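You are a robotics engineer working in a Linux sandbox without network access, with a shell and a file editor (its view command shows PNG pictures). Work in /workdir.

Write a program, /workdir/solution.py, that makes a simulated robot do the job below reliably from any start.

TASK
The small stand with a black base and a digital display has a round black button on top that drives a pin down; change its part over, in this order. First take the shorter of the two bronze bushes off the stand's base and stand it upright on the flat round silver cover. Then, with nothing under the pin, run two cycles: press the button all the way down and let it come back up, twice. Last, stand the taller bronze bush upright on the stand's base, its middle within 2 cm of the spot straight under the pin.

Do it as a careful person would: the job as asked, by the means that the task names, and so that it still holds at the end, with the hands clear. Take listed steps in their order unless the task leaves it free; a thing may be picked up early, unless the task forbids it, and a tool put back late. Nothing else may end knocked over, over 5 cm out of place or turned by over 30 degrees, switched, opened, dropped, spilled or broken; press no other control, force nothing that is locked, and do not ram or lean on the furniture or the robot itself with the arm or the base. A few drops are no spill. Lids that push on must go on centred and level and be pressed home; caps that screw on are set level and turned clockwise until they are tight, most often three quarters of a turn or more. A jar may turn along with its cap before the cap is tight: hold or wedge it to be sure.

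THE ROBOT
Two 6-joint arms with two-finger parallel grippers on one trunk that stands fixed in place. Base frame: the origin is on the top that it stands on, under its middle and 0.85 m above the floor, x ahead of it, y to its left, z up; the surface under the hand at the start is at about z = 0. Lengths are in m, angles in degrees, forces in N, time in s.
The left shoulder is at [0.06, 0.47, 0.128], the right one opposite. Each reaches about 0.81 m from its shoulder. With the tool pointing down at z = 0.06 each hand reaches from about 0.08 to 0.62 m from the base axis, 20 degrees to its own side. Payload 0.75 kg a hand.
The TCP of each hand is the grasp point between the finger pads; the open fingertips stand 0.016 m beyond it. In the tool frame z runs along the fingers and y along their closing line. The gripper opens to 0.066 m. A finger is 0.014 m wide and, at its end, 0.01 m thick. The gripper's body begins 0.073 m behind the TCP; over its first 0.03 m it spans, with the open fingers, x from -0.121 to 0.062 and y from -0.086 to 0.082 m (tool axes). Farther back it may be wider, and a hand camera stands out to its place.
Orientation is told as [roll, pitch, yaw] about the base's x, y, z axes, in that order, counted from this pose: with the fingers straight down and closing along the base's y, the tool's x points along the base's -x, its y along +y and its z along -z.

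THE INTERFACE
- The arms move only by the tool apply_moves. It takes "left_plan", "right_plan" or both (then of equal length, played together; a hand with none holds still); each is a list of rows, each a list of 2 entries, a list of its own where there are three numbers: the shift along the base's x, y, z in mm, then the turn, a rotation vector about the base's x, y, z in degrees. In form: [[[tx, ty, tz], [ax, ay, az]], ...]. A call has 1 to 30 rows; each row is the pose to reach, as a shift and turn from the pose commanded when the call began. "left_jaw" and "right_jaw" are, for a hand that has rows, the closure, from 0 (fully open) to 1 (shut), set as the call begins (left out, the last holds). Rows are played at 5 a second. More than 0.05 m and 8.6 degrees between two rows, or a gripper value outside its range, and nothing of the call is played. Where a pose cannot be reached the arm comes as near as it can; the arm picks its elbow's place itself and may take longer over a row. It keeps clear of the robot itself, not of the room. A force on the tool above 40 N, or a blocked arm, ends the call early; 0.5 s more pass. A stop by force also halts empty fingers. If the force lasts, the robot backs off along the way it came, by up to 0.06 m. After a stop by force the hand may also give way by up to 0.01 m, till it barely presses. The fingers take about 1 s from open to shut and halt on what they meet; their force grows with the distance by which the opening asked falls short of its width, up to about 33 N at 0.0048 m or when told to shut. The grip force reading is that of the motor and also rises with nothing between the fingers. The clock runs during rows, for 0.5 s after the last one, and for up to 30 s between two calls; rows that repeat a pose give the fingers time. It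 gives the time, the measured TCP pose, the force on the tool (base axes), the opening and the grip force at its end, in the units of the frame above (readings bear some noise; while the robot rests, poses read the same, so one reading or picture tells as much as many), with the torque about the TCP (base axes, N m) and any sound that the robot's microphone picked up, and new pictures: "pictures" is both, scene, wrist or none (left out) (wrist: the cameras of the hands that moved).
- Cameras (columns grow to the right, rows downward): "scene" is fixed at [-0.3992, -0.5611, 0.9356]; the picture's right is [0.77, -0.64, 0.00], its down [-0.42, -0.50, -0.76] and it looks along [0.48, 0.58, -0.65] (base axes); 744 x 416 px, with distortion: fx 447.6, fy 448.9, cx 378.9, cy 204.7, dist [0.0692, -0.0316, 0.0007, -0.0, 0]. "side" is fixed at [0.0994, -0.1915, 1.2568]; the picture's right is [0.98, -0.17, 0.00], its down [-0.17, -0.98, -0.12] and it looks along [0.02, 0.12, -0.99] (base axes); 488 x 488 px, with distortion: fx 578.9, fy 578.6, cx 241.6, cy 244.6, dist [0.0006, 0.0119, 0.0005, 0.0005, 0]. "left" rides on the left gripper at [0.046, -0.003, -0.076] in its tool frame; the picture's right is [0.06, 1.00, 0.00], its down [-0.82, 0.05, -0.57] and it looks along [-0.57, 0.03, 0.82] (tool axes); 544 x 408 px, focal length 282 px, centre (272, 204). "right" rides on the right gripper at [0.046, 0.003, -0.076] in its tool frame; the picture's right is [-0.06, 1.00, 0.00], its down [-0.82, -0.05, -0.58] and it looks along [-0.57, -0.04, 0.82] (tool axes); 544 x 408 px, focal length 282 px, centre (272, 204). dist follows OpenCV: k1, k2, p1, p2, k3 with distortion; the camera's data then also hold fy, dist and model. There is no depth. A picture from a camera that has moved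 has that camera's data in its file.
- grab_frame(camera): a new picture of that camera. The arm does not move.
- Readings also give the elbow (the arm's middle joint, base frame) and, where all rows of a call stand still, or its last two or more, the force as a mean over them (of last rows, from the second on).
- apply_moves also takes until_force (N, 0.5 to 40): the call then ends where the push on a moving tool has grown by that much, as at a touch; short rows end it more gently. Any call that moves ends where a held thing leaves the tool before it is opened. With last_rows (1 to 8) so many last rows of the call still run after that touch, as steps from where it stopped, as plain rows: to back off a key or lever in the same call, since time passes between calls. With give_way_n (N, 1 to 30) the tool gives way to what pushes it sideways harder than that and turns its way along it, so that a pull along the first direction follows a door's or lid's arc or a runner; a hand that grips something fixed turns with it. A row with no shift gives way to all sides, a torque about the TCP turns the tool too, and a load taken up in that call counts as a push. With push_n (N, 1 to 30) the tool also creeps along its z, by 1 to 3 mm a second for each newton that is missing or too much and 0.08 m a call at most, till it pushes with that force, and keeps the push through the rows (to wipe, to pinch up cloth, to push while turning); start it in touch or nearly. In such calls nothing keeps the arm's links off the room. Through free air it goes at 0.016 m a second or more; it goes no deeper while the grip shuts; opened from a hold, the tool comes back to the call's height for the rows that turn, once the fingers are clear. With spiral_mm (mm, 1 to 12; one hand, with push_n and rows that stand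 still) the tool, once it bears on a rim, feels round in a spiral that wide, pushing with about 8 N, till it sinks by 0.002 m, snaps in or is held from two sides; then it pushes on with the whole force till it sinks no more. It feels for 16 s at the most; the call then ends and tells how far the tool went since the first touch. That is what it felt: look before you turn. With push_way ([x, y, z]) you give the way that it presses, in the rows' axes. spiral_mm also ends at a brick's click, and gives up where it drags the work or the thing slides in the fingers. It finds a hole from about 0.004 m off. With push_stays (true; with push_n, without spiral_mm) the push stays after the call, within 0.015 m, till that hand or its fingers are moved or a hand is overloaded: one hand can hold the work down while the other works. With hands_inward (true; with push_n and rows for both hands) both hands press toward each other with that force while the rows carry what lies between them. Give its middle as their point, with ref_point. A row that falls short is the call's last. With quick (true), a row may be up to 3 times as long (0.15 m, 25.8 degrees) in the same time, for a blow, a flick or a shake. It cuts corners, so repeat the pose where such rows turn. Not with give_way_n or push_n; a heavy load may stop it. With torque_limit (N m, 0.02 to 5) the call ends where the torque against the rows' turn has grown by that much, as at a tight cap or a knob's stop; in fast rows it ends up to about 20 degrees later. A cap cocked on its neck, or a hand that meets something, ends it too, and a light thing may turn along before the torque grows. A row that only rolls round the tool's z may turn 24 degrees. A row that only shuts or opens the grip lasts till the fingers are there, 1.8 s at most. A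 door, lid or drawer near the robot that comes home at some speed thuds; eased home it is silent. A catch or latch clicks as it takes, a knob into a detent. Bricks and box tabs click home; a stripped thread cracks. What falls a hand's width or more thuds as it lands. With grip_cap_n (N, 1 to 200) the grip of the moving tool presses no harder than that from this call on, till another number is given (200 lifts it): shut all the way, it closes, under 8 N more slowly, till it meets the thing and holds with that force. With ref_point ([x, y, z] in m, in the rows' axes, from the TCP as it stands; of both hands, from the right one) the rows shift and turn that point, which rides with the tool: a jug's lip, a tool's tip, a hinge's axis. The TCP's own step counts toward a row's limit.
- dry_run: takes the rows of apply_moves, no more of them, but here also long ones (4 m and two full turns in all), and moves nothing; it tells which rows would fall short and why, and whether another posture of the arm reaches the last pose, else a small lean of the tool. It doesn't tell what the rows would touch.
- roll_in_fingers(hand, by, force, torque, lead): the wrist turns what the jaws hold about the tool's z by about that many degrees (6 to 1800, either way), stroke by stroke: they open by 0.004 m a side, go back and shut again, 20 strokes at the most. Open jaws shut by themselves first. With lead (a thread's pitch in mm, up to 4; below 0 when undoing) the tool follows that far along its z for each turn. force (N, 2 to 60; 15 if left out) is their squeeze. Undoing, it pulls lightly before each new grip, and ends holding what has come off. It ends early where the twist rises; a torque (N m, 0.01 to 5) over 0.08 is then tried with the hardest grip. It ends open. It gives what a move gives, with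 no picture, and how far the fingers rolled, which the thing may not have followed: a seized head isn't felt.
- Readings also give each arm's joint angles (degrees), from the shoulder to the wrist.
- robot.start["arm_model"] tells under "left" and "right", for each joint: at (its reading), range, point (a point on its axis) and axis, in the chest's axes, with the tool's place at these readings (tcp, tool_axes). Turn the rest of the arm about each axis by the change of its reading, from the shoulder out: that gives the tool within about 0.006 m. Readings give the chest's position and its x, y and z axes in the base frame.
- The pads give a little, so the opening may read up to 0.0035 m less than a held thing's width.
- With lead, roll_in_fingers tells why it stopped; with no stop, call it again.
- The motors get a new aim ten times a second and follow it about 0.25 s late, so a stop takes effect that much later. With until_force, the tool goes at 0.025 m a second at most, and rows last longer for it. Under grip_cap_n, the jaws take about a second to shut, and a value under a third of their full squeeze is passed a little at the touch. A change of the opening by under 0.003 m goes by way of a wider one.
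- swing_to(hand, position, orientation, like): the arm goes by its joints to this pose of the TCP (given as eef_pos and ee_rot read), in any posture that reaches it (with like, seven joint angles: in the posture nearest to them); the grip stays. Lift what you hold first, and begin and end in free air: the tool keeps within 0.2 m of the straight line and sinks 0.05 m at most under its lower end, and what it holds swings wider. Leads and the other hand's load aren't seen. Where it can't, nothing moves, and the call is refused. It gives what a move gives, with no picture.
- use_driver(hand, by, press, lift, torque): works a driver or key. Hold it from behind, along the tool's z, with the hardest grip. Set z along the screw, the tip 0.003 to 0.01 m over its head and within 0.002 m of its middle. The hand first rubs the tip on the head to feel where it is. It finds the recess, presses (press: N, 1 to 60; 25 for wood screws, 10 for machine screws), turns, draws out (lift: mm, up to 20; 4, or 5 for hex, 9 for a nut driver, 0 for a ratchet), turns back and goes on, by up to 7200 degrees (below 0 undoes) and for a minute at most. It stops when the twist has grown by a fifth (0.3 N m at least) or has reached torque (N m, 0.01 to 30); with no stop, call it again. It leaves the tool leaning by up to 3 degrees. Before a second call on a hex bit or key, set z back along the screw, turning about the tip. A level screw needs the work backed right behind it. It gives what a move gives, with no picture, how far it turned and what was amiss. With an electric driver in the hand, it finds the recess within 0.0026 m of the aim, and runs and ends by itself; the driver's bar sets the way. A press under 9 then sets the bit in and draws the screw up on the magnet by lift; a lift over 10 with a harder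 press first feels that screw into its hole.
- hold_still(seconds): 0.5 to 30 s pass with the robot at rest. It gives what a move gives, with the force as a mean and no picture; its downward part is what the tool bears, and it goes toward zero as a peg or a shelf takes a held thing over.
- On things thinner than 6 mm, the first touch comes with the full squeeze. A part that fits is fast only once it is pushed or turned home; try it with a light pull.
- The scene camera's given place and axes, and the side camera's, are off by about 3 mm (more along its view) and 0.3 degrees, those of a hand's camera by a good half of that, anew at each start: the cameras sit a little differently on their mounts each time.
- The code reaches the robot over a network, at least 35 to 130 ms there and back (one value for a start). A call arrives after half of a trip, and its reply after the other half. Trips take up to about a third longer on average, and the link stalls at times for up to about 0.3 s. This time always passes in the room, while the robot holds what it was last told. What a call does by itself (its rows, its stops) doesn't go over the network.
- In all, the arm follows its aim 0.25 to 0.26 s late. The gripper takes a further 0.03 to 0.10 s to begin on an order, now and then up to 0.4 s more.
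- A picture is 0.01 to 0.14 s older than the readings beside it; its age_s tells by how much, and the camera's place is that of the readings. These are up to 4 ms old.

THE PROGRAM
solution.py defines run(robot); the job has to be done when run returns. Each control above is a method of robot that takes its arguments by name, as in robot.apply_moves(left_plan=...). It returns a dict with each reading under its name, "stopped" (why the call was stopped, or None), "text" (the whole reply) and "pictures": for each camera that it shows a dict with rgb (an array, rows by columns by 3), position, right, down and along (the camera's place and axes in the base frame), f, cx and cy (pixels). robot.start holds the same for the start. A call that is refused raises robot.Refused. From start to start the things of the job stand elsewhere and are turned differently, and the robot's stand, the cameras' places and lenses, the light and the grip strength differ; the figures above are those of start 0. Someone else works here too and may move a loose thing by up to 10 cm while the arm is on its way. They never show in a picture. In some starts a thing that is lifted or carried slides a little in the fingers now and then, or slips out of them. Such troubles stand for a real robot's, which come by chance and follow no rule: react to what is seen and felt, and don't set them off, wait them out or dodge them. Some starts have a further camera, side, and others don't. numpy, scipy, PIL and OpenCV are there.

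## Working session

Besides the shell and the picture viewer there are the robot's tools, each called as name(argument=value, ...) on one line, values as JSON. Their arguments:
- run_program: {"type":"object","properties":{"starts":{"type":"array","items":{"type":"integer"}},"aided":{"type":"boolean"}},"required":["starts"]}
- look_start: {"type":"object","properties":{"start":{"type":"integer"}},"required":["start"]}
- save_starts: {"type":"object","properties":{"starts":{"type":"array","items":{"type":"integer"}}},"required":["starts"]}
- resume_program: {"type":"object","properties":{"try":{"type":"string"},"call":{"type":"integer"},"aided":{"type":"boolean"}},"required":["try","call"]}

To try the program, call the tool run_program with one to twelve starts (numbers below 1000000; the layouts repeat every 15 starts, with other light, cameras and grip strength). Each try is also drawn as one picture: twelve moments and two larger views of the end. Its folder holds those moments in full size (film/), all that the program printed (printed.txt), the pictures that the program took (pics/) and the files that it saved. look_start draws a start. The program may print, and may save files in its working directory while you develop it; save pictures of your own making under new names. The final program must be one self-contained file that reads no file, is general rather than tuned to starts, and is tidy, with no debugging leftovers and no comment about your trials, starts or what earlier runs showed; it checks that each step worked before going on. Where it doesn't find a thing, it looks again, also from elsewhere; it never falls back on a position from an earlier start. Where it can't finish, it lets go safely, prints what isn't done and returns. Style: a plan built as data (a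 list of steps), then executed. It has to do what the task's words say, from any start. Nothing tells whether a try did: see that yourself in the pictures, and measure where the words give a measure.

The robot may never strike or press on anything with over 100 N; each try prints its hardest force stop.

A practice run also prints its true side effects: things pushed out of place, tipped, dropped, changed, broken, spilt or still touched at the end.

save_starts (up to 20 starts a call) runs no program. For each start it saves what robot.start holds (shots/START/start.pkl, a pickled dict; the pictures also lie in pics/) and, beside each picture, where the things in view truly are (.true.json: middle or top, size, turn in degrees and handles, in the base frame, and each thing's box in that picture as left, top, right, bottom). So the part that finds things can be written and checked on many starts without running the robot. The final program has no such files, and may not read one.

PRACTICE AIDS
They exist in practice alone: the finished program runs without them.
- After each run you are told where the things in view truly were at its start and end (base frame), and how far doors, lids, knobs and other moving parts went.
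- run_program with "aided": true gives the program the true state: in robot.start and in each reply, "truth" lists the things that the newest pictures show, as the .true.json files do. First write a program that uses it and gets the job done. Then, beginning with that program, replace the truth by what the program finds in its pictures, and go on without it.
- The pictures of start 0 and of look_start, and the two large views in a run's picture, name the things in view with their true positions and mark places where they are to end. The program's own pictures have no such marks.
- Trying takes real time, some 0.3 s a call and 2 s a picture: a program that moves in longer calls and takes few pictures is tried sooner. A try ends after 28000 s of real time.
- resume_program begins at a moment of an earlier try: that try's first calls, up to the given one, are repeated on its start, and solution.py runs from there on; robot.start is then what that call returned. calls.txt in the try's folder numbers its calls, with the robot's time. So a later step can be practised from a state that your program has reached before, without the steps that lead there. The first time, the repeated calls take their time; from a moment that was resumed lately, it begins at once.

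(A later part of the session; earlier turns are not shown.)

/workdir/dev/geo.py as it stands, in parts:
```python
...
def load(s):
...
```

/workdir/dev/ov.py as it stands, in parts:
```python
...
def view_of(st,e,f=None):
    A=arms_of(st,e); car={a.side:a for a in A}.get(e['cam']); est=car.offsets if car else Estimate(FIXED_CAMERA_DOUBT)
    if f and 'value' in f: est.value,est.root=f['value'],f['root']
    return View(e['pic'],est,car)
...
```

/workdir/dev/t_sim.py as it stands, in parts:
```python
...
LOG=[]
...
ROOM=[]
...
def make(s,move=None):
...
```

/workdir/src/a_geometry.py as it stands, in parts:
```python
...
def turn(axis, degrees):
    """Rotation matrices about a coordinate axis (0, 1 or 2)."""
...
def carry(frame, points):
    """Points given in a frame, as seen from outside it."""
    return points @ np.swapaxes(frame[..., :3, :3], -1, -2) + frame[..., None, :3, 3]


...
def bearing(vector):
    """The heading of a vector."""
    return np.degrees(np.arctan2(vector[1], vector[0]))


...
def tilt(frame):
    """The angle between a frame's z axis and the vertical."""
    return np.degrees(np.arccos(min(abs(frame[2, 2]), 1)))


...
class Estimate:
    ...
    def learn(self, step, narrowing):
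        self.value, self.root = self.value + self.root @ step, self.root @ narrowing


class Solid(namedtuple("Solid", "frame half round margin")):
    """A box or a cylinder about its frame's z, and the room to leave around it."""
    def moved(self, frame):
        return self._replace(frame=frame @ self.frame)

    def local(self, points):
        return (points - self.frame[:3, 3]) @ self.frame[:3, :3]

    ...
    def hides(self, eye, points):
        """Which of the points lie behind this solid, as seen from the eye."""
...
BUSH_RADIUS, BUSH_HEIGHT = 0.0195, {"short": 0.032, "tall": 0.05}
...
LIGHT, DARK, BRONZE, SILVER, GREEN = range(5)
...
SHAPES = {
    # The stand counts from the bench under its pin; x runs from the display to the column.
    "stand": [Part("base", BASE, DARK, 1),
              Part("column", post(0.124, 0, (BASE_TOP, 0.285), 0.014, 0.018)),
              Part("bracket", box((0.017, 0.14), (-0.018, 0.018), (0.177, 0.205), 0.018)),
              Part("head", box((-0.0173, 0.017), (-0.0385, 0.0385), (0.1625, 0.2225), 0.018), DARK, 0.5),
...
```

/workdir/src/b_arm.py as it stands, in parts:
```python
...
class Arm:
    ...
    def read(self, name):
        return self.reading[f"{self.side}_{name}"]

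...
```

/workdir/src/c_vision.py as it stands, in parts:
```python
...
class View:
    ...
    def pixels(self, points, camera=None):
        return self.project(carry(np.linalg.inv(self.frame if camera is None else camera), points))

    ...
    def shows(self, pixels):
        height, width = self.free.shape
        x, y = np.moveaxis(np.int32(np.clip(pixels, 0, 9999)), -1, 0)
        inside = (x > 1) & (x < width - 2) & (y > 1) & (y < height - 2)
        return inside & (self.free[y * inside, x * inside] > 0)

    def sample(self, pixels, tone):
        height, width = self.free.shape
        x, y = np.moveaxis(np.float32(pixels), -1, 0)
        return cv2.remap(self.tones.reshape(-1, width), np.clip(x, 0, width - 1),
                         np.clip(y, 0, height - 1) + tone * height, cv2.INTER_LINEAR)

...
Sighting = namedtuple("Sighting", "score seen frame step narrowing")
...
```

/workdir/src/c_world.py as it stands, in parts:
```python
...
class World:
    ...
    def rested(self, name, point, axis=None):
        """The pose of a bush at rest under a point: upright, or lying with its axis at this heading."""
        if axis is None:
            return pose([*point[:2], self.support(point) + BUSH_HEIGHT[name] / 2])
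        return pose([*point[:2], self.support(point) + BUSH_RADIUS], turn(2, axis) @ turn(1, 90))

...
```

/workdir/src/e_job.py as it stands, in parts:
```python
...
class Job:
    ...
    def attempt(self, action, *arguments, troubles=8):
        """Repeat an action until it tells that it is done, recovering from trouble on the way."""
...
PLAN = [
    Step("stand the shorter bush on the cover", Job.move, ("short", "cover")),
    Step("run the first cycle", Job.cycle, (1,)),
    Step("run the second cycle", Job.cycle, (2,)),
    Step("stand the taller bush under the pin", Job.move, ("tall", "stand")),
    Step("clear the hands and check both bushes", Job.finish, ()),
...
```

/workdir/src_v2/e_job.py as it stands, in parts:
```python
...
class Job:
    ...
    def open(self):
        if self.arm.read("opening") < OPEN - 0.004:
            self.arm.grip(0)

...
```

```bash
cd /workdir; cat runs/024_start4/printed.txt | head -20; head -120 runs/024_start4/log.txt | cut -c1-170 | grep -v "^ go\|may_go" | head -100
```

```text
Trouble: the shorter bush lies otherwise than planned
Trouble: there is no way to take the shorter bush
Trouble: there is no way to take the shorter bush
Trouble: there is no way to take the shorter bush
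Trouble: there is no way to take the shorter bush
Trouble: there is no way to take the shorter bush
Trouble: there is no way to take the shorter bush
Trouble: there is no way to take the shorter bush
stand the shorter bush on the cover False
let fall at [ 0.26  -0.118  0.098]
truly [ 0.219 -0.12   0.019] tilt 90
Trouble: harness: dropped
stand the taller bush under the pin True
Trouble: there is no way to take the shorter bush
Trouble: there is no way to take the shorter bush
Trouble: there is no way to take the shorter bush
Trouble: there is no way to take the shorter bush
Trouble: there is no way to take the shorter bush
Trouble: there is no way to take the shorter bush
Trouble: there is no way to take the shorter bush
SURVEY
pic 1 scene t=-1.0
   fit foot   F sc 0.65 seen 1.00 at [0. 0. 0.] d [0. 0. 0.] tilt 0 step 1.7
   fit stand  F sc 0.84 seen 1.00 at [ 0.333 -0.116  0.   ] d [ -17.4 -116.5    0. ] tilt 0 ERR [-0.4 -1.5  0. ]
   fit stand  F sc 0.84 seen 1.00 at [ 0.333 -0.117  0.   ] d [-0.  -0.1  0. ] tilt 0 ERR [-0.4 -1.6  0. ]
   fit cover  F sc 0.95 seen 1.00 at [ 0.161 -0.208  0.   ] d [  40.8 -207.6    0. ] tilt 0 ERR [-1.2 -1.6  0. ]
   fit cover  F sc 0.95 seen 1.00 at [ 0.161 -0.208  0.   ] d [ 0.  -0.1  0. ] tilt 0 ERR [-1.1 -1.7  0. ]
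   fit short  F sc 0.87 seen 0.97 at [ 0.329 -0.117  0.061] d [-0.8  0.1  0. ] tilt 0 ERR [-0.5 -1.5  0. ]
   fit tall   F sc 0.90 seen 1.00 at [ 0.09  -0.075  0.025] d [-0.5 -0.5  0. ] tilt 0 ERR [-1.3 -0.6  0. ]
   fit green button F sc 0.83 seen 1.00 at [0.213 0.186 0.   ] d [ 4.9 52.4  0. ] tilt 0
   places {'stand': array([ 0.333, -0.117,  0.   ]), 'cover': array([ 0.161, -0.208,  0.   ]), 'short': array([ 0.329, -0.117,  0.061]), 'tall': array([ 0.09 , -0.075,  0
 swing r [ -0.1 -34.5  81.1   0.  100.3  -0.3]
 swing r [100.8 -28.1 112.  106.  -82.7 -97.6]
 grip r 0.066 -> 0.0658
 travel True [ 88.7  10.  115.4 121.5 -69.  -61.2] F [-0.7, -11.3, 0.1] t=18.3
PICK short right r0.79 [ 0.329 -0.117  0.066  0.    63.   ]
LOOK ('short',) {'arrived': True}
pic 2 right t=-1.0
   fit stand  W sc 0.83 seen 0.84 at [ 0.333 -0.117  0.   ] d [0. 0. 0.] tilt 0 step 1.0 ERR [-0.4 -1.6  0. ]
   fit short  W sc 0.86 seen 1.00 at [ 0.331 -0.117  0.061] d [ 1.7 -0.2  0. ] tilt 0 step 0.1 ERR [ 1.2 -1.7  0. ]
   offsets [ 0.7  0.1 -0.2 -1.1 -1.2  1.7]
 grip r 0.066 -> 0.0658
LOOK ('short',) {'arrived': False}
pic 3 right t=-1.0
   fit short  W sc 0.26 seen 1.00 at [ 0.332 -0.115  0.061] d [1.  1.8 0. ] tilt 0 step 1.0 ERR [-87.9   9.    0. ]
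   fit short  W sc 0.82 seen 1.00 at [ 0.421 -0.125  0.061] d [90.1 -8.   0. ] tilt 0 step 0.2 ERR [ 1.2 -0.8  0. ]
   offsets [ 0.7  0.1 -0.2 -1.1 -1.3  1.7]
RECOVER <run_path>.Trouble: the shorter bush lies otherwise than planned
 grip r 0.066 -> 0.0658
SURVEY
pic 4 scene t=-1.0
   fit stand  F sc 0.84 seen 0.71 at [ 0.333 -0.116  0.   ] d [-0.   0.2  0. ] tilt 0 ERR [-0.4 -1.3  0. ]
   fit cover  F sc 0.93 seen 0.76 at [ 0.157 -0.208  0.   ] d [-3.9 -0.4  0. ] tilt 0 ERR [-5.  -2.1  0. ]
   fit short  F sc 0.53 seen 0.09 at [ 0.422 -0.125  0.061] d [ 1.2 -0.2  0. ] tilt 0 ERR [ 2.4 -1.   0. ]
   fit short  F sc 0.46 seen 0.55 at [ 0.461 -0.198  0.016] d [13.   6.4  0. ] tilt 0 ERR [ 41.  -73.6 -45. ]
   fit short  F sc 0.55 seen 0.41 at [ 0.457 -0.194  0.019] d [9.5 9.9 0. ] tilt 90 ERR [ 37.4 -70.2 -41.5]
   fit short  F sc 0.52 seen 0.50 at [ 0.463 -0.2    0.019] d [14.6  3.6  0. ] tilt 90 ERR [ 42.6 -76.4 -41.5]
   fit short  F sc 0.56 seen 0.41 at [ 0.458 -0.197  0.019] d [10.4  6.9  0. ] tilt 90 ERR [ 38.3 -73.2 -41.5]
   fit short  F sc 0.45 seen 0.26 at [ 0.417 -0.129  0.065] d [12.3  7.8  0. ] tilt 90 ERR [-3.  -5.3  3.5]
   fit short  F sc 0.48 seen 0.36 at [ 0.412 -0.127  0.065] d [ 7.5 10.4  0. ] tilt 90 ERR [-7.8 -2.7  3.5]
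   fit short  F sc 0.63 seen 0.23 at [ 0.415 -0.129  0.065] d [10.6  8.3  0. ] tilt 90 ERR [-4.6 -4.8  3.5]
   fit short  F sc 0.34 seen 0.62 at [ 0.418 -0.145  0.065] d [13.3 -7.8  0. ] tilt 90 ERR [ -2.  -20.9   3.5]
   fit short  F sc 0.35 seen 0.50 at [ 0.176 -0.125  0.019] d [10.4 11.3  0. ] tilt 90 ERR [-244.3   -1.2  -41.5]
   fit short  F sc 0.38 seen 0.23 at [ 0.173 -0.133  0.019] d [7.4 3.6 0. ] tilt 90 ERR [-247.3   -8.9  -41.5]
   fit short  F sc 0.43 seen 0.27 at [ 0.175 -0.124  0.019] d [ 9.5 12.3  0. ] tilt 90 ERR [-245.2   -0.2  -41.5]
   fit tall   F sc 0.85 seen 1.00 at [ 0.089 -0.075  0.025] d [-0.8 -0.   0. ] tilt 0 ERR [-2.  -0.6  0. ]
   places {'stand': array([ 0.333, -0.117,  0.   ]), 'cover': array([ 0.161, -0.208,  0.   ]), 'short': array([ 0.46 , -0.197,  0.019]), 'tall': array([ 0.09 , -0.075,  0
INSPECT short
 grip r 0.066 -> 0.0658
 travel False [ 82.8  16.9 118.6 106.5 -65.4 -51. ] F [-0.8, 1.7, 4.9] t=23.9
 travel True [101.4 -28.5 112.5 105.9 -83.1 -98.3] F [1.7, 5.7, 1.8] t=39.9
 swing r [  0.2 -35.4  80.9   0.2  99.8  -0.1]
 swing r [  0.2 -35.3  80.8   0.1  99.9  -0.1]
 grip r 0.066 -> 0.0658
 travel True [ 23.8  11.9 114.9  26.2  36.6 -55.9] F [-12.2, -5.0, 0.8] t=59.6
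LOOK ('short',) {'arrived': True}
pic 5 right t=-1.0
   fit stand  W sc 0.77 seen 0.28 at [ 0.333 -0.117  0.   ] d [0. 0. 0.] tilt 0 step 1.3 ERR [-0.4 -1.6  0. ]
   fit short  W sc 0.22 seen 0.64 at [ 0.465 -0.192  0.019] d [5.6 4.9 0. ] tilt 90 step 1.1 ERR [ 45.4 -68.4 -41.5]
   fit short  W sc 0.21 seen 0.63 at [ 0.465 -0.196  0.019] d [4.9 1.8 0. ] tilt 90 step 1.3 ERR [ 44.7 -71.6 -41.5]
   fit short  W sc 0.11 seen 0.30 at [ 0.49  -0.182  0.019] d [30.6 15.6  0. ] tilt 90 step 0.3 ERR [ 70.4 -57.8 -41.5]
   fit short  W sc 0.08 seen 1.00 at [ 0.459 -0.223  0.016] d [55.1 -1.4  0. ] tilt 0 step 0.9 ERR [ 39.4 -98.7 -45. ]
   fit short  W sc 0.29 seen 0.69 at [ 0.411 -0.199  0.019] d [ 6.8 21.9  0. ] tilt 90 step 0.4 ERR [ -8.9 -75.3 -41.5]
   fit short  W sc 0.37 seen 0.45 at [ 0.401 -0.197  0.019] d [-3.2 24.7  0. ] tilt 90 step 0.6 ERR [-18.8 -72.5 -41.5]
   fit short  W sc 0.09 seen 0.97 at [ 0.442 -0.214  0.019] d [37.4  7.5  0. ] tilt 90 step 2.2 ERR [ 21.8 -89.8 -41.5]
   fit short  W sc 0.46 seen 0.45 at [ 0.389 -0.204  0.019] d [-15.   17.3   0. ] tilt 90 step 0.6 ERR [-30.7 -80.  -41.5]
   fit short  W sc 0.06 seen 0.83 at [ 0.374 -0.218  0.016] d [ 4.  -5.4  0. ] tilt 0 step 0.8 ERR [-45.6 -94.2 -45. ]
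   fit short  W sc -0.31 seen 0.53 at [ 0.375 -0.203  0.019] d [4.8 9.6 0. ] tilt 90 step 0.5 ERR [-44.8 -79.3 -41.5]
   fit short  W sc 0.52 seen 0.30 at [ 0.363 -0.195  0.019] d [-7.2 17.4  0. ] tilt 90 step 0.8 ERR [-56.8 -71.5 -41.5]
   fit short  W sc 0.15 seen 0.53 at [ 0.366 -0.196  0.019] d [-4.8 16.9  0. ] tilt 90 step 0.3 ERR [-54.4 -72.  -41.5]
   fit short  W sc 0.14 seen 0.50 at [ 0.367 -0.19   0.019] d [-3.1 22.7  0. ] tilt 90 step 0.5 ERR [-52.8 -66.2 -41.5]
   fit short  W sc 0.33 seen 0.26 at [ 0.472 -0.194  0.016] d [27.3 17.5  0. ] tilt 0 step 1.4 ERR [ 51.6 -69.9 -45. ]
   fit short  W sc 0.12 seen 0.77 at [ 0.458 -0.205  0.019] d [14.   6.4  0. ] tilt 90 step 0.5 ERR [ 38.3 -80.9 -41.5]
   fit short  W sc 0.26 seen 0.60 at [ 0.476 -0.19   0.019] d [31.7 20.9  0. ] tilt 90 step 0.9 ERR [ 56.  -66.4 -41.5]
   fit short  W sc 0.23 seen 0.61 at [ 0.47  -0.19   0.019] d [26.2 21.2  0. ] tilt 90 step 0.9 ERR [ 50.5 -66.1 -41.5]
   fit short  W sc 0.28 seen 0.56 at [ 0.467 -0.198  0.019] d [22.3 12.9  0. ] tilt 90 step 0.5 ERR [ 46.6 -74.4 -41.5]
   fit short  W sc 0.46 seen 0.22 at [0.517 0.145 0.016] d [15.1  1.5  0. ] tilt 0 step 2.0 ERR [ 97.2 268.6 -45. ]
   fit short  W sc 0.36 seen 0.39 at [0.524 0.14  0.019] d [21.6 -2.7  0. ] tilt 90 step 1.7 ERR [103.7 264.3 -41.5]
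   fit short  W sc 0.28 seen 0.36 at [0.521 0.143 0.019] d [18.8 -0.3  0. ] tilt 90 step 1.9 ERR [100.9 266.8 -41.5]
   fit short  W sc 0.38 seen 0.31 at [0.514 0.146 0.019] d [12.   2.9  0. ] tilt 90 step 1.6 ERR [ 94.1 269.9 -41.5]
   fit short  W sc 0.32 seen 0.38 at [0.502 0.149 0.019] d [-0.4  6.4  0. ] tilt 90 step 1.3 ERR [ 81.7 273.5 -41.5]
   fit short  W sc 0.17 seen 0.86 at [ 0.442 -0.129  0.061] d [  0.7 -25.    0. ] tilt 0 step 0.4 ERR [21.9 -5.5  0. ]
   fit short  W sc 0.38 seen 0.38 at [ 0.443 -0.113  0.065] d [ 2.  -8.6  0. ] tilt 90 step 0.5 ERR [23.2 10.9  3.5]
   fit short  W sc 0.02 seen 0.36 at [ 0.463 -0.102  0.065] d [21.7  2.8  0. ] tilt 90 step 0.6 ERR [42.9 22.3  3.5]
   fit short  W sc 0.38 seen 0.33 at [ 0.459 -0.1    0.065] d [18.3  4.3  0. ] tilt 90 step 0.5 ERR [39.5 23.8  3.5]
   fit short  W sc 0.52 seen 0.24 at [ 0.441 -0.109  0.065] d [-0. -5.  0.] tilt 90 step 0.6 ERR [21.2 14.5  3.5]
   label 0.0
   offsets [ 0.6 -0.3 -0.5 -1.  -1.4  1.1]
 grip r 0.066 -> 0.0658
 travel True [  20.9   18.8  105.    28.6   65.2 -113.5] F [-12.6, -6.3, -0.1] t=73.8
LOOK ('short',) {'arrived': True}
pic 6 right t=-1.0
   fit stand  W sc 0.65 seen 0.40 at [ 0.333 -0.117  0.   ] d [0. 0. 0.] tilt 0 step 1.9 ERR [-0.4 -1.6  0. ]
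   fit stand  W sc 0.64 seen 0.40 at [ 0.333 -0.117  0.   ] d [0. 0. 0.] tilt 0 step 2.0 ERR [-0.4 -1.6  0. ]
   fit stand  W sc 0.63 seen 0.42 at [ 0.333 -0.117  0.   ] d [0. 0. 0.] tilt 0 step 2.2 ERR [-0.4 -1.6  0. ]
   fit short  W sc 0.18 seen 0.89 at [ 0.366 -0.208  0.019] d [  2.9 -12.6   0. ] tilt 90 step 0.4 ERR [-53.9 -84.1 -41.5]
   fit short  W sc 0.19 seen 0.88 at [ 0.366 -0.208  0.019] d [  3.1 -12.7   0. ] tilt 90 step 0.3 ERR [-53.8 -84.2 -41.5]
   fit short  W sc 0.17 seen 0.89 at [ 0.345 -0.208  0.019] d [-17.7 -12.9   0. ] tilt 90 step 0.1 ERR [-74.6 -84.3 -41.5]
   fit short  W sc 0.06 seen 0.70 at [ 0.421 -0.236  0.016] d [-33.8  -3.4   0. ] tilt 0 step 0.2 ERR [   1.2 -111.9  -45. ]
   fit short  W sc 0.50 seen 0.39 at [ 0.432 -0.208  0.019] d [-23.3  24.4   0. ] tilt 90 step 0.2 ERR [ 11.7 -84.2 -41.5]
```

```bash
cd /workdir; python3 dev/ov.py 024_start4 3 0.8 1 2 3 4 5 6
```

```text
(no output)
```

View /tmp/m.png

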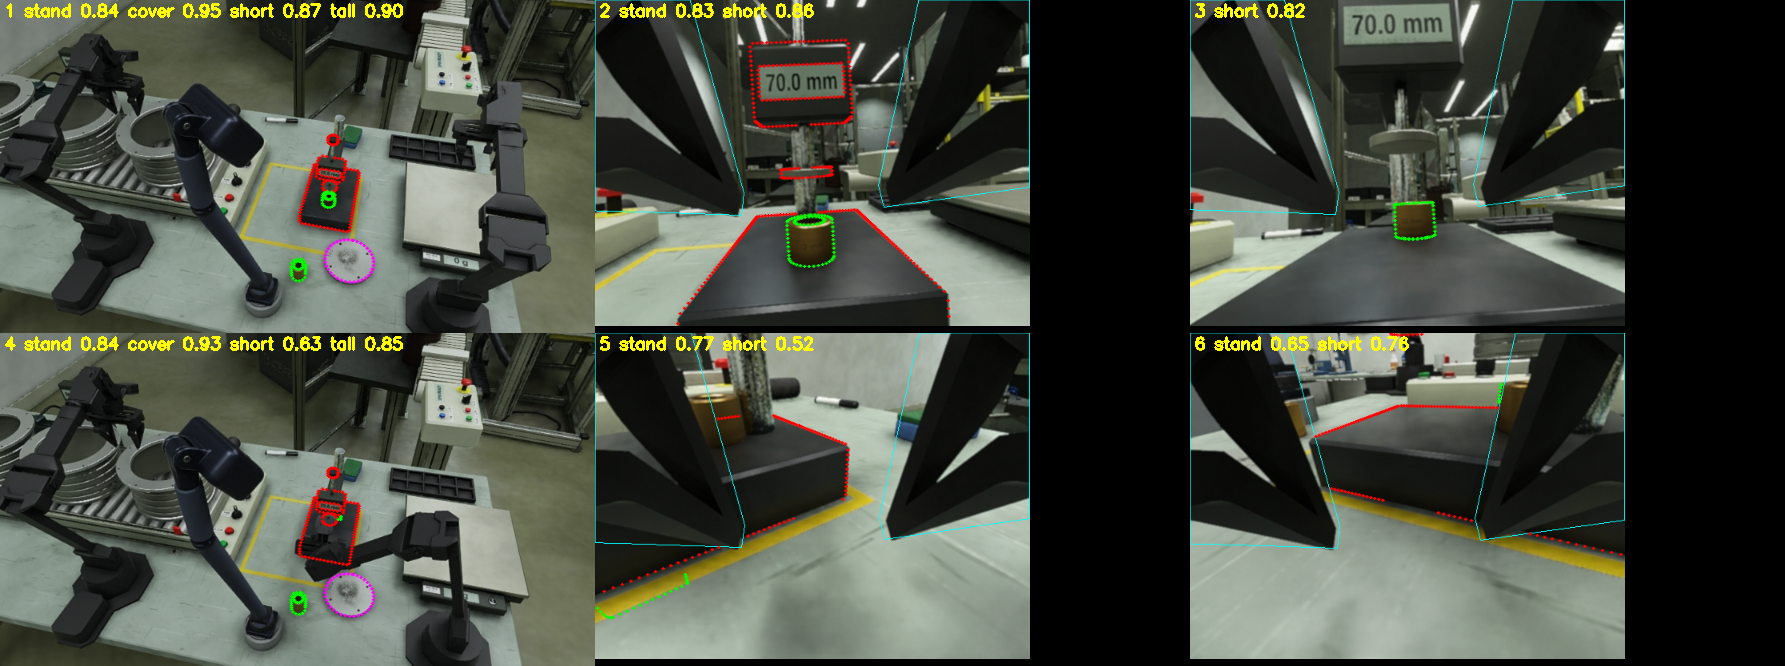

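```bash
cd /workdir; cat dev/vis.py; cat dev/t_mc.py; cat dev/t_map.py; cat dev/t_sim.py; cat dev/refit.py
```

```text
import sys,pickle,types,time,glob,os; sys.path.insert(0,'dev')
exec(''.join(open(f'src/{f}.py').read() for f in('a_geometry','b_arm','c_vision','c_world','d_planner','e_job')))
from geo import load
np.set_printoptions(suppress=True,linewidth=200,precision=3)
_st=load(0)[0]
def arms_for(read,st=None):
    rb=types.SimpleNamespace(start=st or _st); A=[Arm(rb,x) for x in('right','left')]
    for a in A: a.reading=read
    return A
def draw(im,view,name,frame,blockers=[],col=(0,0,255),k=1):
    cam=view.frame; pts,out,tone,w,_=view.outline(SHAPES[name],frame,blockers,cam,5)
    if len(pts):
        px=view.pixels(carry(frame,pts),cam)
        for p,s in zip(px,view.shows(px)):
            if s: cv2.circle(im,(int((p[0]+.5)*k*16-8),int((p[1]+.5)*k*16-8)),16,col,-1,cv2.LINE_AA,4)
def canvas(pic,view,k=1):
    im=pic['rgb'][...,::-1].copy(); c,_=cv2.findContours(1-view.free,cv2.RETR_LIST,cv2.CHAIN_APPROX_NONE); cv2.drawContours(im,c,-1,(255,255,0),1)
    return cv2.resize(im,None,fx=k,fy=k,interpolation=cv2.INTER_LINEAR)
def sheet(ims,cols,out='/tmp/m.png',sc=1):
    h=max(i.shape[0] for i in ims); w=max(i.shape[1] for i in ims)
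    ims=[cv2.copyMakeBorder(i,0,h-i.shape[0],0,w-i.shape[1],0) for i in ims]
    while len(ims)%cols: ims.append(ims[0]*0)
    im=np.vstack([np.hstack(ims[i:i+cols]) for i in range(0,len(ims),cols)])
    cv2.imwrite(out,cv2.resize(im,None,fx=sc,fy=sc,interpolation=cv2.INTER_AREA))
def step_of(E): return np.r_[E[:3,3]*1000,Rotation.from_matrix(E[:3,:3]).as_rotvec(degrees=True)]
exec(open('dev/t_sim.py').read().replace("if __name__=='__main__' and len(sys.argv)>1:","if 0:"))
import io,contextlib
what=sys.argv[1]; lying=len(sys.argv)>3
for seed in eval(sys.argv[2]):
    rng=np.random.default_rng(seed); s=seed%15; j=make(s); W=j.world
    if what=='tall': W.places['short']=W.rested('short',W.places['cover'][:3,3]); j.placed={'short'}; j.goals={'short':'cover'}
    P=W.places[what]; R=.07 if what=='cover' else .0195 if not lying else .03
    while True:
        a=rng.uniform(0,6.283); p=P[:3,3]+rng.uniform(.05 if not lying else 0,.1)*np.r_[np.cos(a),np.sin(a),0]
        ringp=p+(R+.003)*turn(2,np.arange(0,360,20))[...,0]; ringp[:,2]=W.support(p)+.005
        if all(W.support(q)==W.support(P[:3,3]) or what=='cover' for q in ringp) and min(x.distance(ringp).min() for x in j.obstacles(what)[1:])>.001 and p[0]-R>-.08 and min(x.distance(p) for x in j.obstacles(what)[1:])>0: break
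    W.places[what]=pose(p) if not lying else W.rested(what,p,rng.uniform(0,180))
    LOG.clear(); ROOM.clear(); t=time.process_time(); step=PLAN[3 if what=='tall' else 0]; buf=io.StringIO()
    with contextlib.redirect_stdout(buf): ok=j.attempt(step.action,*step.arguments,troubles=2)
    d=p-W.places['stand'][:3,3]*(what=='short')
    print(seed,s,'OK' if ok else 'FAIL','%.0fs'%(time.process_time()-t),(d[:2]*1000).round(),'min %.2f'%min(ROOM,default=0),'|',' '.join(l.replace('PICK','').replace(what+' ','').replace('lean','').replace('PUT ','>').replace('0.','.') for l in LOG if l[:2]=='PI' or l[:8]=='PUT None'),buf.getvalue().split('\n')[0],flush=True)
exec(open('dev/t_sim.py').read().replace("if __name__=='__main__' and len(sys.argv)>1:","if 0:"))
def hold_of(lean,depth,h):
    height=max(h,0.011+(FINGERTIP[2]-depth)*np.cos(np.radians(lean)))
    return pose([0,0,depth])@np.linalg.inv(hand_pose([0,0,height-.016,0,lean]))
def best(j,p,opts,opening):
    S=j.obstacles('short'); fr=j.world.rested('short',p); res=(-99,)
    arms=[a.imagined(b) for b in(-1,1) for a in j.arms]
    for lean,depth,h,flat in opts:
        hold=hold_of(lean,depth,h); H=np.arange(-180,180,5); ways=np.array([holding_way(fr,hold,x,lean) for x in H])
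        P=hand_pose(ways); D=P[:,:3,2] if not flat else unit(P[:,:3,2]*[1,1,0])+[0,0,-.15]; lane=np.stack([ways-np.c_[D*t,0*H,0*H] for t in(0,.02,.04,.06,.09)]+[ways+[0,0,.006,0,0]],1)
        hs=hand_spheres(opening); C=carry(hand_pose(lane),hs[:,:3])
        cl=np.min([(s.distance(C)-hs[:,3]).min((1,2)) for s in S],0)
        for i in np.argsort(-cl):
            if cl[i]<=res[0] or cl[i]<-.01: break
            for a in arms:
                q=a.solve(lane[i,:5])
                if a.ease(q)>.2:
                    c,r=a.spheres(q,opening); k=min(cl[i],min((s.distance(c)-r)[:,len(hs):].min()-.01 for s in S))
                    if k>res[0]: res=(k,lean,H[i],a.side[0].upper() if flat else a.side[0],a.bend)
    return res
s=int(sys.argv[1]); j=make(s); X=j.world.places['stand'][:3,3]
opts=eval(sys.argv[2]); opening=float(sys.argv[3]); print('start',s,opening)
for x in np.arange(.09,-.041,-.018):
    row=[]
    for y in np.arange(.06,-.021,-.016):
        if np.hypot(x-.124,y)<.036 or np.hypot(x+.003,y)>.105: row.append(' '*15); continue
        r=best(j,X+[x,y,0],opts,opening); row.append('%3.0f %3d/%-4d%s%+d '%(r[0]*1000,*r[1:]) if len(r)>1 else '      --       ')
    print('%4.0f'%(x*1000),' '.join(row))
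# offline kinematic run of the whole plan with true places
exec(open('dev/vis.py').read())
ring=[.325,.225,.325,.325,.425,.325,.425,.475,.425,.225,.375,.325,.425,.325,.225]
class Refused(Exception): pass
def setread(a,q,opening=None):
    r=dict(a.reading); P=a.forward(q)[2]
    r[a.side+'_joint angles']=np.insert(q*a.mirror,2,0); r[a.side+'_eef_pos']=P[:3,3]
    r[a.side+'_ee_rot']=Rotation.from_matrix(P[:3,:3]@a.FINGERS_DOWN).as_euler('xyz',degrees=True)
    if opening is not None: r[a.side+'_opening']=opening
    r['stopped']=None; a.reading=r
LOG=[]
def send(a,rows,**o):
    op=None
    if a.side+'_jaw' in o: op=max(OPEN*(1-o[a.side+'_jaw']),.039)
    setread(a,a.aimed,op)
Arm.send=send
def swing(a,ps):
    q=ps[0]*a.mirror*1.; setread(a,q); a.bend=int(np.sign(q[4])); a.aimed=q; LOG.append('swing %s%+d'%(a.side[0],a.bend))
Arm.swing=swing
Arm.lower=lambda a,way,f:(a.go(way),0)[1]
Job.survey=lambda j,*n,**k:None
Job.look=lambda j,*a,**k:None
Job.measure_load=lambda j,v:0
Job.picture=lambda j,c:None
Job.read_display=lambda j:np.arange(5.)
Job.hand_view=lambda j:None
def wrapf(name,f):
    old=getattr(Job,name)
    def g(j,*a): LOG.append(f(j,*a)); return old(j,*a)
    setattr(Job,name,g)
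ROOM=[]
def _r(x): ROOM.append(float(x)); return x
wrapf('pick',lambda j,g,w:'PICK%s %s %s lean%d h%d r%.2f'%('*'*(g.style is PINCH),g.name,g.arm.side[0],w[4],w[3],_r(g.room(w,j.obstacles(g.name)))))
wrapf('put',lambda j,g,t,w:'PUT %s %s h%d r%.2f'%(g,t[:2,3].round(2) if g!='stand' else '',w[3],_r(j.load.grip.room(w,j.obstacles()))))
wrapf('press',lambda j,l:'PRESS %s h%d'%(j.arm.side[0],l[0][3]))
def make(s,move=None):
    st,T=load(s)
    rb=types.SimpleNamespace(start=st,Refused=Refused,dry_run=lambda **k:{'text':''},hold_still=lambda **k:0)
    j=Job(rb); W=j.world; W.lost=set()
    W.places['stand']=pose([*T['gauge table']['top'][:2],0]); W.places['cover']=pose([*T['bearing cover']['centre'][:2],0])
    for n in('short','tall'): W.places[n]=pose(T[n]['centre'])
    x,y=W.places['stand'][:2,3]; edge=max(ring[s%15]-.238-.036,y+.078)
    W.neighbours=[g.moved(pose((.208,ring[s%15]-.238,0))) for g in GEAR]+[box((x - 0.15, 1), (-1, y - 0.2), (0, 0.062))]
    return j
def play(j):
    LOG.clear(); ROOM.clear(); t=time.process_time(); ok=True
    for step in PLAN:
        if not j.attempt(step.action,*step.arguments,troubles=2): ok=False; break
    return ok,time.process_time()-t
if __name__=='__main__' and len(sys.argv)>1:
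  for s in eval(sys.argv[1]):
    ok,t=play(make(s)); print(s,ok,'%.1fs'%t,' | '.join(l for l in LOG if l[:2] not in('sw','PR')),flush=True)
if os.environ.get('DBG'):
    _legs=Job.legs
    def legs(j,*a):
        for leg,ref in _legs(j,*a):
            print('  leg','held' if j.load else 'free',leg.grip.arm.side[0],leg.grip.arm.bend,'*'*(leg.grip.style is PINCH),leg.pick,leg.put,'tilt %.0f'%tilt(leg.target),'m%.2f'%leg.merit,len(ref),file=sys.stderr); yield leg,ref
    Job.legs=legs
exec(open('dev/ov.py').read())
def refit(st,e,f,**k):
    v=view_of(st,e,f); a=dict(doubt=f['doubt'],hand_doubt=f['hand_doubt'],blockers=[Solid(*b) for b in f['blockers']],count=f['count'],blur=f['blur']); a.update(k)
    return v,fit(v,SHAPES[f['name']],f['frame0'],**a)
```

```bash
cd /workdir; cat dev/ov.py; cat > dev/t_col2.py <<'E'
exec(open('dev/t_sim.py').read().replace("if __name__=='__main__' and len(sys.argv)>1:","if 0:"))
import io,contextlib
for s in eval(sys.argv[1]):
  for d in eval(sys.argv[2]):
    j=make(s); W=j.world
    W.places['short']=W.rested('short',W.places['stand'][:3,3]+np.r_[d,0]/1000)
    LOG.clear(); ROOM.clear(); t=time.process_time(); step=PLAN[0]; buf=io.StringIO()
    with contextlib.redirect_stdout(buf): ok=j.attempt(step.action,*step.arguments,troubles=1)
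    print(s,d,'OK' if ok else 'FAIL','%.0fs'%(time.process_time()-t),'min %.2f'%min(ROOM,default=0),'|',' '.join(l.replace('PICK','').replace('short ','').replace('lean','').replace('PUT ','>').replace('0.','.') for l in LOG if l[:2]=='PI' or l[:8]=='PUT None'),buf.getvalue().split('\n')[0],flush=True)
E
export OMP_NUM_THREADS=1; python3 dev/t_col2.py "[4]" "[(88,-8),(80,0),(70,0),(60,0),(80,20),(88,30),(70,-30),(50,0)]" & python3 dev/t_col2.py "[0,1,7]" "[(88,-8),(75,0),(60,0)]"; wait
```

```text
# usage: ov.py run cols scale n n n ...   overlays of logged fits
exec(open('dev/vis.py').read())
def entries(run):
    D=pickle.load(open(glob.glob(f'runs/{run}*/log.pkl')[0],'rb')); return D['start'],{e['n']:e for e in D['log']}
def arms_of(st,e):
    A=arms_for(st,st)
    for a,r in zip(A,e['reads']): a.reading=r; a.bend=int(np.sign(a.joints()[4]))
    return A
def view_of(st,e,f=None):
    A=arms_of(st,e); car={a.side:a for a in A}.get(e['cam']); est=car.offsets if car else Estimate(FIXED_CAMERA_DOUBT)
    if f and 'value' in f: est.value,est.root=f['value'],f['root']
    return View(e['pic'],est,car)
if __name__=='__main__' and sys.argv[0].endswith('ov.py'):
    st,L=entries(sys.argv[1]); ims=[]; k=float(sys.argv[3])
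    for n in map(int,sys.argv[4:]):
        e=L[n]; im=canvas(e['pic'],view_of(st,e),k); best={}
        for f in e['fits']:
            key=(f['name'],f['doubt'][2]>0 and f['doubt'][3]>0)
            if f['name'] in SHAPES and (key not in best or f['fit'][0]>best[key]['fit'][0]): best[key]=f
        txt=str(n)
        for f in best.values():
            v=view_of(st,e,f); v.learn(Sighting(*f['fit'])); draw(im,v,f['name'],f['fit'][2],[Solid(*b) for b in f['blockers']],dict(stand=(0,0,255),cover=(255,0,255)).get(f['name'],(0,255,0)),k); txt+=' %s %.2f'%(f['name'],f['fit'][0])
        if e['cam'] in('left','right'): im=np.ascontiguousarray(im[::-1,::-1])
        cv2.putText(im,txt,(4,16),0,.55,(0,255,255),2); ims.append(im)
    sheet(ims,int(sys.argv[2]))
4 (88, -8) OK 2s min 0.37 | * r 70 h55 r.37 
0 (88, -8) OK 2s min 0.37 | * r 70 h55 r.37 
4 (80, 0) FAIL 1s min 0.00 |  Trouble: there is no way to take the shorter bush
0 (75, 0) OK 2s min 0.18 | * r 66 h70 r.18 
4 (70, 0) OK 3s min 0.37 | * l 66 h-75 r.37 
0 (60, 0) OK 2s min 0.85 | * r 66 h85 r.86 
4 (60, 0) OK 3s min 0.84 | * l 62 h-90 r.84 
1 (88, -8) OK 3s min 0.37 | * r 70 h55 r.37 
4 (80, 20) OK 2s min 0.65 | * l 48 h-70 r.65 
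1 (75, 0) OK 2s min 0.18 | * r 66 h70 r.18 
4 (88, 30) OK 2s min 0.51 |  l 55 h-70 r.51 
1 (60, 0) OK 2s min 0.82 | * r 66 h85 r.86 
4 (70, -30) OK 2s min 0.69 |  r 55 h80 r.69 
7 (88, -8) OK 2s min 0.37 | * r 70 h55 r.37 
7 (75, 0) OK 2s min 0.18 | * l 70 h-70 r.18 
4 (50, 0) OK 2s min 0.93 | * l 62 h-95 r.94 
7 (60, 0) OK 3s min 0.84 | * l 62 h-90 r.84 
```

```bash
cd /workdir; ls runs | awk -F_ '{print $1}' | uniq -c | tr '\n' ' '; cat > dev/t_fill.py <<'E'
exec(open('dev/ov.py').read().replace("if __name__=='__main__' and","if 0 and"))
rows=[]
def fill(view,name,frame,blockers):
    solid=SHAPES[name][0].solid.moved(frame); eye=view.frame[:3,3]
    facing=bearing(solid.local(eye))
    side=turn(2,facing+np.arange(-70,71,10))[...,0]
    pts=(side[None]*solid.half[0]+np.linspace(-.8,.8,9)[:,None,None]*[0,0,solid.half[2]]).reshape(-1,3)
    pts=carry(solid.frame,pts)
    for b in blockers: pts=pts[~b.hides(eye,pts)]
    if not len(pts): return 0,0
    px=view.pixels(pts); px=px[view.shows(px)]
    if not len(px): return 0,0
    return float(np.mean(view.sample(px[None],BRONZE)>.5)),len(px)/135
for d in sorted(glob.glob('runs/*/log.pkl')):
    run=d.split('/')[1]
    if int(run[:3])<16: continue
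    try: D=pickle.load(open(d,'rb'))
    except Exception as e: print(run,e); continue
    st=D['start']
    for e in D['log']:
        v=None
        for f in e['fits']:
            if f['name'] in BUSH_HEIGHT and f['name'] in e['truth'] and f['fit'][0]>.35 and f['fit'][1]>.2 and not(f['doubt'][3]>0) and 'value' in f:
                if v is None: v=view_of(st,e,f)
                v.errors.value,v.errors.root=f['value'],f['root']; v.learn(Sighting(*f['fit']))
                fr=f['fit'][2]; err=np.linalg.norm(fr[:3,3]-e['truth'][f['name']])
                other=[n for n in BUSH_HEIGHT if n!=f['name']][0]
                erro=np.linalg.norm(fr[:3,3]-e['truth'].get(other,np.ones(3)))
                tl=e['truth'].get('tilt'+f['name']); 
                rows.append((run,e['n'],e['cam'],f['name'],f['fit'][0],f['fit'][1],err,erro,tilt(fr),-1 if tl is None else tl,*fill(v,f['name'],fr,[Solid(*b) for b in f['blockers']])))
pickle.dump(rows,open('/tmp/fill.pkl','wb')); print(len(rows))
E
export OMP_NUM_THREADS=1; time python3 dev/t_fill.py
```

```text
      1 003       1 004       3 005       1 006       1 007       1 008       1 009       4 010       1 011       6 012       4 013       1 014       1 015       4 016       6 017       4 018       1 019       4 020       4 021       4 022       4 023       4 024 2242
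real	1m19.786s
user	1m7.172s
sys	0m2.371s
```

```bash
cd /workdir; cat > dev/t_fill2.py <<'E'
import pickle,numpy as np
R=pickle.load(open('/tmp/fill.pkl','rb'))
for kind,cams in(('W',('left','right')),('F',('scene','side'))):
    r=[x for x in R if x[2] in cams and x[4]>=.4 and x[5]>=.25]
    good=[x for x in r if x[6]<.02]; bad=[x for x in r if x[6]>.035 and x[7]>.03]; oth=[x for x in r if x[6]>.035 and x[7]<=.03]
    print(kind,len(good),len(bad),len(oth))
    for nm,g in(('good',good),('bad',bad),('other',oth)):
        if not g: continue
        a=np.array([[x[4],x[5],x[10],x[11]] for x in g])
        print(' ',nm,'score',np.percentile(a[:,0],[1,5,25,50,75,95,99]).round(2),'seen',np.percentile(a[:,1],[1,5,25,50,75,95]).round(2),'fill',np.percentile(a[:,2],[1,5,25,50,75,95]).round(2))
    print('  bad passing:'); 
    for x in sorted(bad,key=lambda x:-x[4]*x[5]**.5)[:22]: print('   ',x[0],x[1],x[2],x[3],'sc %.2f seen %.2f err %.0f tilt %.0f fill %.2f vis %.2f'%(x[4],x[5],x[6]*1000,x[8],x[10],x[11]))
    print('  low-fill good:')
    for x in sorted(good,key=lambda x:x[10])[:12]: print('   ',x[0],x[1],x[2],x[3],'sc %.2f seen %.2f err %.0f tilt %.0f/%.0f fill %.2f vis %.2f'%(x[4],x[5],x[6]*1000,x[8],x[9],x[10],x[11]))
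E
python3 dev/t_fill2.py
```

```text
W 612 14 0
  good score [0.42 0.48 0.72 0.81 0.87 0.91 0.93] seen [0.94 1.   1.   1.   1.   1.  ] fill [0.55 0.77 0.93 1.   1.   1.  ]
  bad score [0.45 0.45 0.47 0.5  0.59 0.73 0.75] seen [0.26 0.27 0.3  0.37 0.39 0.44] fill [0.   0.   0.05 0.5  0.6  0.88]
  bad passing:
    024_start4 6 right short sc 0.76 seen 0.36 err 423 tilt 90 fill 1.00 vis 0.07
    024_start4 6 right short sc 0.70 seen 0.42 err 431 tilt 90 fill 0.00 vis 0.00
    024_start4 6 right short sc 0.72 seen 0.26 err 428 tilt 90 fill 0.81 vis 0.20
    024_start4 6 right short sc 0.61 seen 0.30 err 418 tilt 90 fill 0.19 vis 0.71
    024_start4 6 right short sc 0.50 seen 0.39 err 95 tilt 90 fill 0.58 vis 0.32
    024_start4 6 right short sc 0.50 seen 0.39 err 95 tilt 90 fill 0.60 vis 0.32
    024_start4 6 right short sc 0.50 seen 0.38 err 58 tilt 90 fill 0.00 vis 0.03
    024_start4 5 right short sc 0.46 seen 0.45 err 95 tilt 90 fill 0.54 vis 0.44
    024_start4 6 right short sc 0.45 seen 0.44 err 95 tilt 90 fill 0.63 vis 0.26
    024_start4 5 right short sc 0.52 seen 0.30 err 100 tilt 90 fill 0.45 vis 0.65
    024_start4 6 right short sc 0.46 seen 0.39 err 95 tilt 90 fill 0.56 vis 0.32
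    024_start4 6 right short sc 0.50 seen 0.30 err 67 tilt 90 fill 0.00 vis 0.00
    023_start10 17 right short sc 0.48 seen 0.27 err 131 tilt 90 fill 0.18 vis 0.56
    024_start4 6 right short sc 0.47 seen 0.28 err 62 tilt 90 fill 0.00 vis 0.00
  low-fill good:
    024_start4 45 right tall sc 0.58 seen 1.00 err 13 tilt 0/179 fill 0.22 vis 1.00
    024_start4 45 right tall sc 0.60 seen 1.00 err 13 tilt 0/179 fill 0.33 vis 1.00
    024_start4 45 right tall sc 0.63 seen 1.00 err 13 tilt 0/179 fill 0.40 vis 1.00
    024_start4 45 right tall sc 0.61 seen 1.00 err 13 tilt 0/179 fill 0.44 vis 1.00
    024_start1 34 right short sc 0.46 seen 1.00 err 11 tilt 90/180 fill 0.53 vis 1.00
    024_start1 35 right short sc 0.41 seen 1.00 err 9 tilt 0/180 fill 0.54 vis 1.00
    024_start1 34 right short sc 0.45 seen 1.00 err 13 tilt 90/180 fill 0.55 vis 1.00
    024_start1 35 right short sc 0.47 seen 1.00 err 8 tilt 0/180 fill 0.56 vis 1.00
    023_start10 25 right short sc 0.40 seen 1.00 err 10 tilt 90/0 fill 0.57 vis 1.00
    024_start1 35 right short sc 0.50 seen 1.00 err 8 tilt 0/180 fill 0.60 vis 1.00
    023_start10 25 right short sc 0.41 seen 1.00 err 12 tilt 90/0 fill 0.64 vis 1.00
    024_start1 34 right short sc 0.40 seen 1.00 err 17 tilt 90/180 fill 0.64 vis 1.00
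F 1151 308 4
  good score [0.45 0.51 0.75 0.85 0.9  0.92 0.92] seen [0.27 0.36 0.75 1.   1.   1.  ] fill [0.11 0.44 0.98 1.   1.   1.  ]
  bad score [0.4  0.41 0.45 0.5  0.55 0.63 0.67] seen [0.27 0.34 0.44 0.55 1.   1.  ] fill [0.   0.15 0.4  0.88 1.   1.  ]
  other score [0.66 0.66 0.7  0.71 0.72 0.72 0.72] seen [1. 1. 1. 1. 1. 1.] fill [0.96 0.97 0.97 0.99 1.   1.  ]
  bad passing:
    021_start7 13 scene short sc 0.71 seen 1.00 err 590 tilt 90 fill 0.43 vis 1.00
    021_start7 13 scene short sc 0.69 seen 1.00 err 593 tilt 90 fill 0.43 vis 1.00
    021_start7 13 scene short sc 0.69 seen 1.00 err 592 tilt 90 fill 0.22 vis 1.00
    016_start9 33 scene short sc 0.67 seen 1.00 err 524 tilt 90 fill 0.36 vis 1.00
    016_start9 33 scene short sc 0.66 seen 1.00 err 524 tilt 90 fill 0.47 vis 1.00
    016_start9 33 scene short sc 0.66 seen 1.00 err 524 tilt 90 fill 0.31 vis 1.00
    016_start9 33 scene short sc 0.65 seen 1.00 err 523 tilt 90 fill 0.42 vis 1.00
    020_start13 6 side short sc 0.65 seen 1.00 err 233 tilt 90 fill 0.43 vis 1.00
    021_start1 9 scene short sc 0.64 seen 1.00 err 465 tilt 90 fill 0.26 vis 1.00
    021_start2 9 scene short sc 0.64 seen 1.00 err 502 tilt 90 fill 0.36 vis 1.00
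    021_start1 9 scene short sc 0.64 seen 1.00 err 466 tilt 90 fill 0.37 vis 1.00
    021_start1 9 scene short sc 0.63 seen 1.00 err 466 tilt 90 fill 0.40 vis 1.00
    020_start13 6 side short sc 0.63 seen 1.00 err 233 tilt 90 fill 0.52 vis 1.00
    023_start4 11 side short sc 0.63 seen 1.00 err 417 tilt 90 fill 0.39 vis 1.00
    021_start2 9 scene short sc 0.62 seen 1.00 err 505 tilt 90 fill 0.34 vis 1.00
    021_start1 9 scene short sc 0.62 seen 1.00 err 464 tilt 90 fill 0.41 vis 1.00
    021_start2 9 scene short sc 0.62 seen 1.00 err 504 tilt 90 fill 0.19 vis 1.00
    021_start2 9 scene short sc 0.62 seen 1.00 err 505 tilt 90 fill 0.27 vis 1.00
    023_start4 11 side short sc 0.62 seen 1.00 err 420 tilt 90 fill 0.31 vis 1.00
    023_start4 11 side short sc 0.61 seen 1.00 err 420 tilt 90 fill 0.37 vis 1.00
    016_start9 34 side short sc 0.61 seen 1.00 err 494 tilt 90 fill 0.32 vis 1.00
    023_start4 11 side short sc 0.61 seen 1.00 err 419 tilt 90 fill 0.34 vis 1.00
  low-fill good:
    016_start9 34 side short sc 0.51 seen 0.29 err 5 tilt 0/-1 fill 0.00 vis 1.00
    018_start5 8 side tall sc 0.51 seen 0.27 err 4 tilt 0/-1 fill 0.00 vis 1.00
    024_start4 4 scene short sc 0.45 seen 0.26 err 7 tilt 90/0 fill 0.00 vis 0.00
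    024_start4 4 scene short sc 0.48 seen 0.36 err 9 tilt 90/0 fill 0.00 vis 0.07
    024_start4 18 scene short sc 0.44 seen 0.39 err 8 tilt 90/0 fill 0.00 vis 0.06
    024_start4 35 scene short sc 0.40 seen 0.27 err 8 tilt 90/0 fill 0.00 vis 0.12
    024_start4 48 scene short sc 0.43 seen 0.42 err 8 tilt 90/0 fill 0.00 vis 0.06
    024_start4 53 scene short sc 0.50 seen 0.33 err 9 tilt 90/0 fill 0.00 vis 0.07
    024_start4 64 scene short sc 0.49 seen 0.33 err 10 tilt 90/0 fill 0.00 vis 0.07
    024_start4 70 scene short sc 0.44 seen 0.36 err 9 tilt 90/0 fill 0.00 vis 0.06
    024_start4 78 scene short sc 0.43 seen 0.42 err 9 tilt 90/0 fill 0.00 vis 0.06
    024_start4 11 scene short sc 0.45 seen 0.36 err 9 tilt 90/0 fill 0.11 vis 0.07
```

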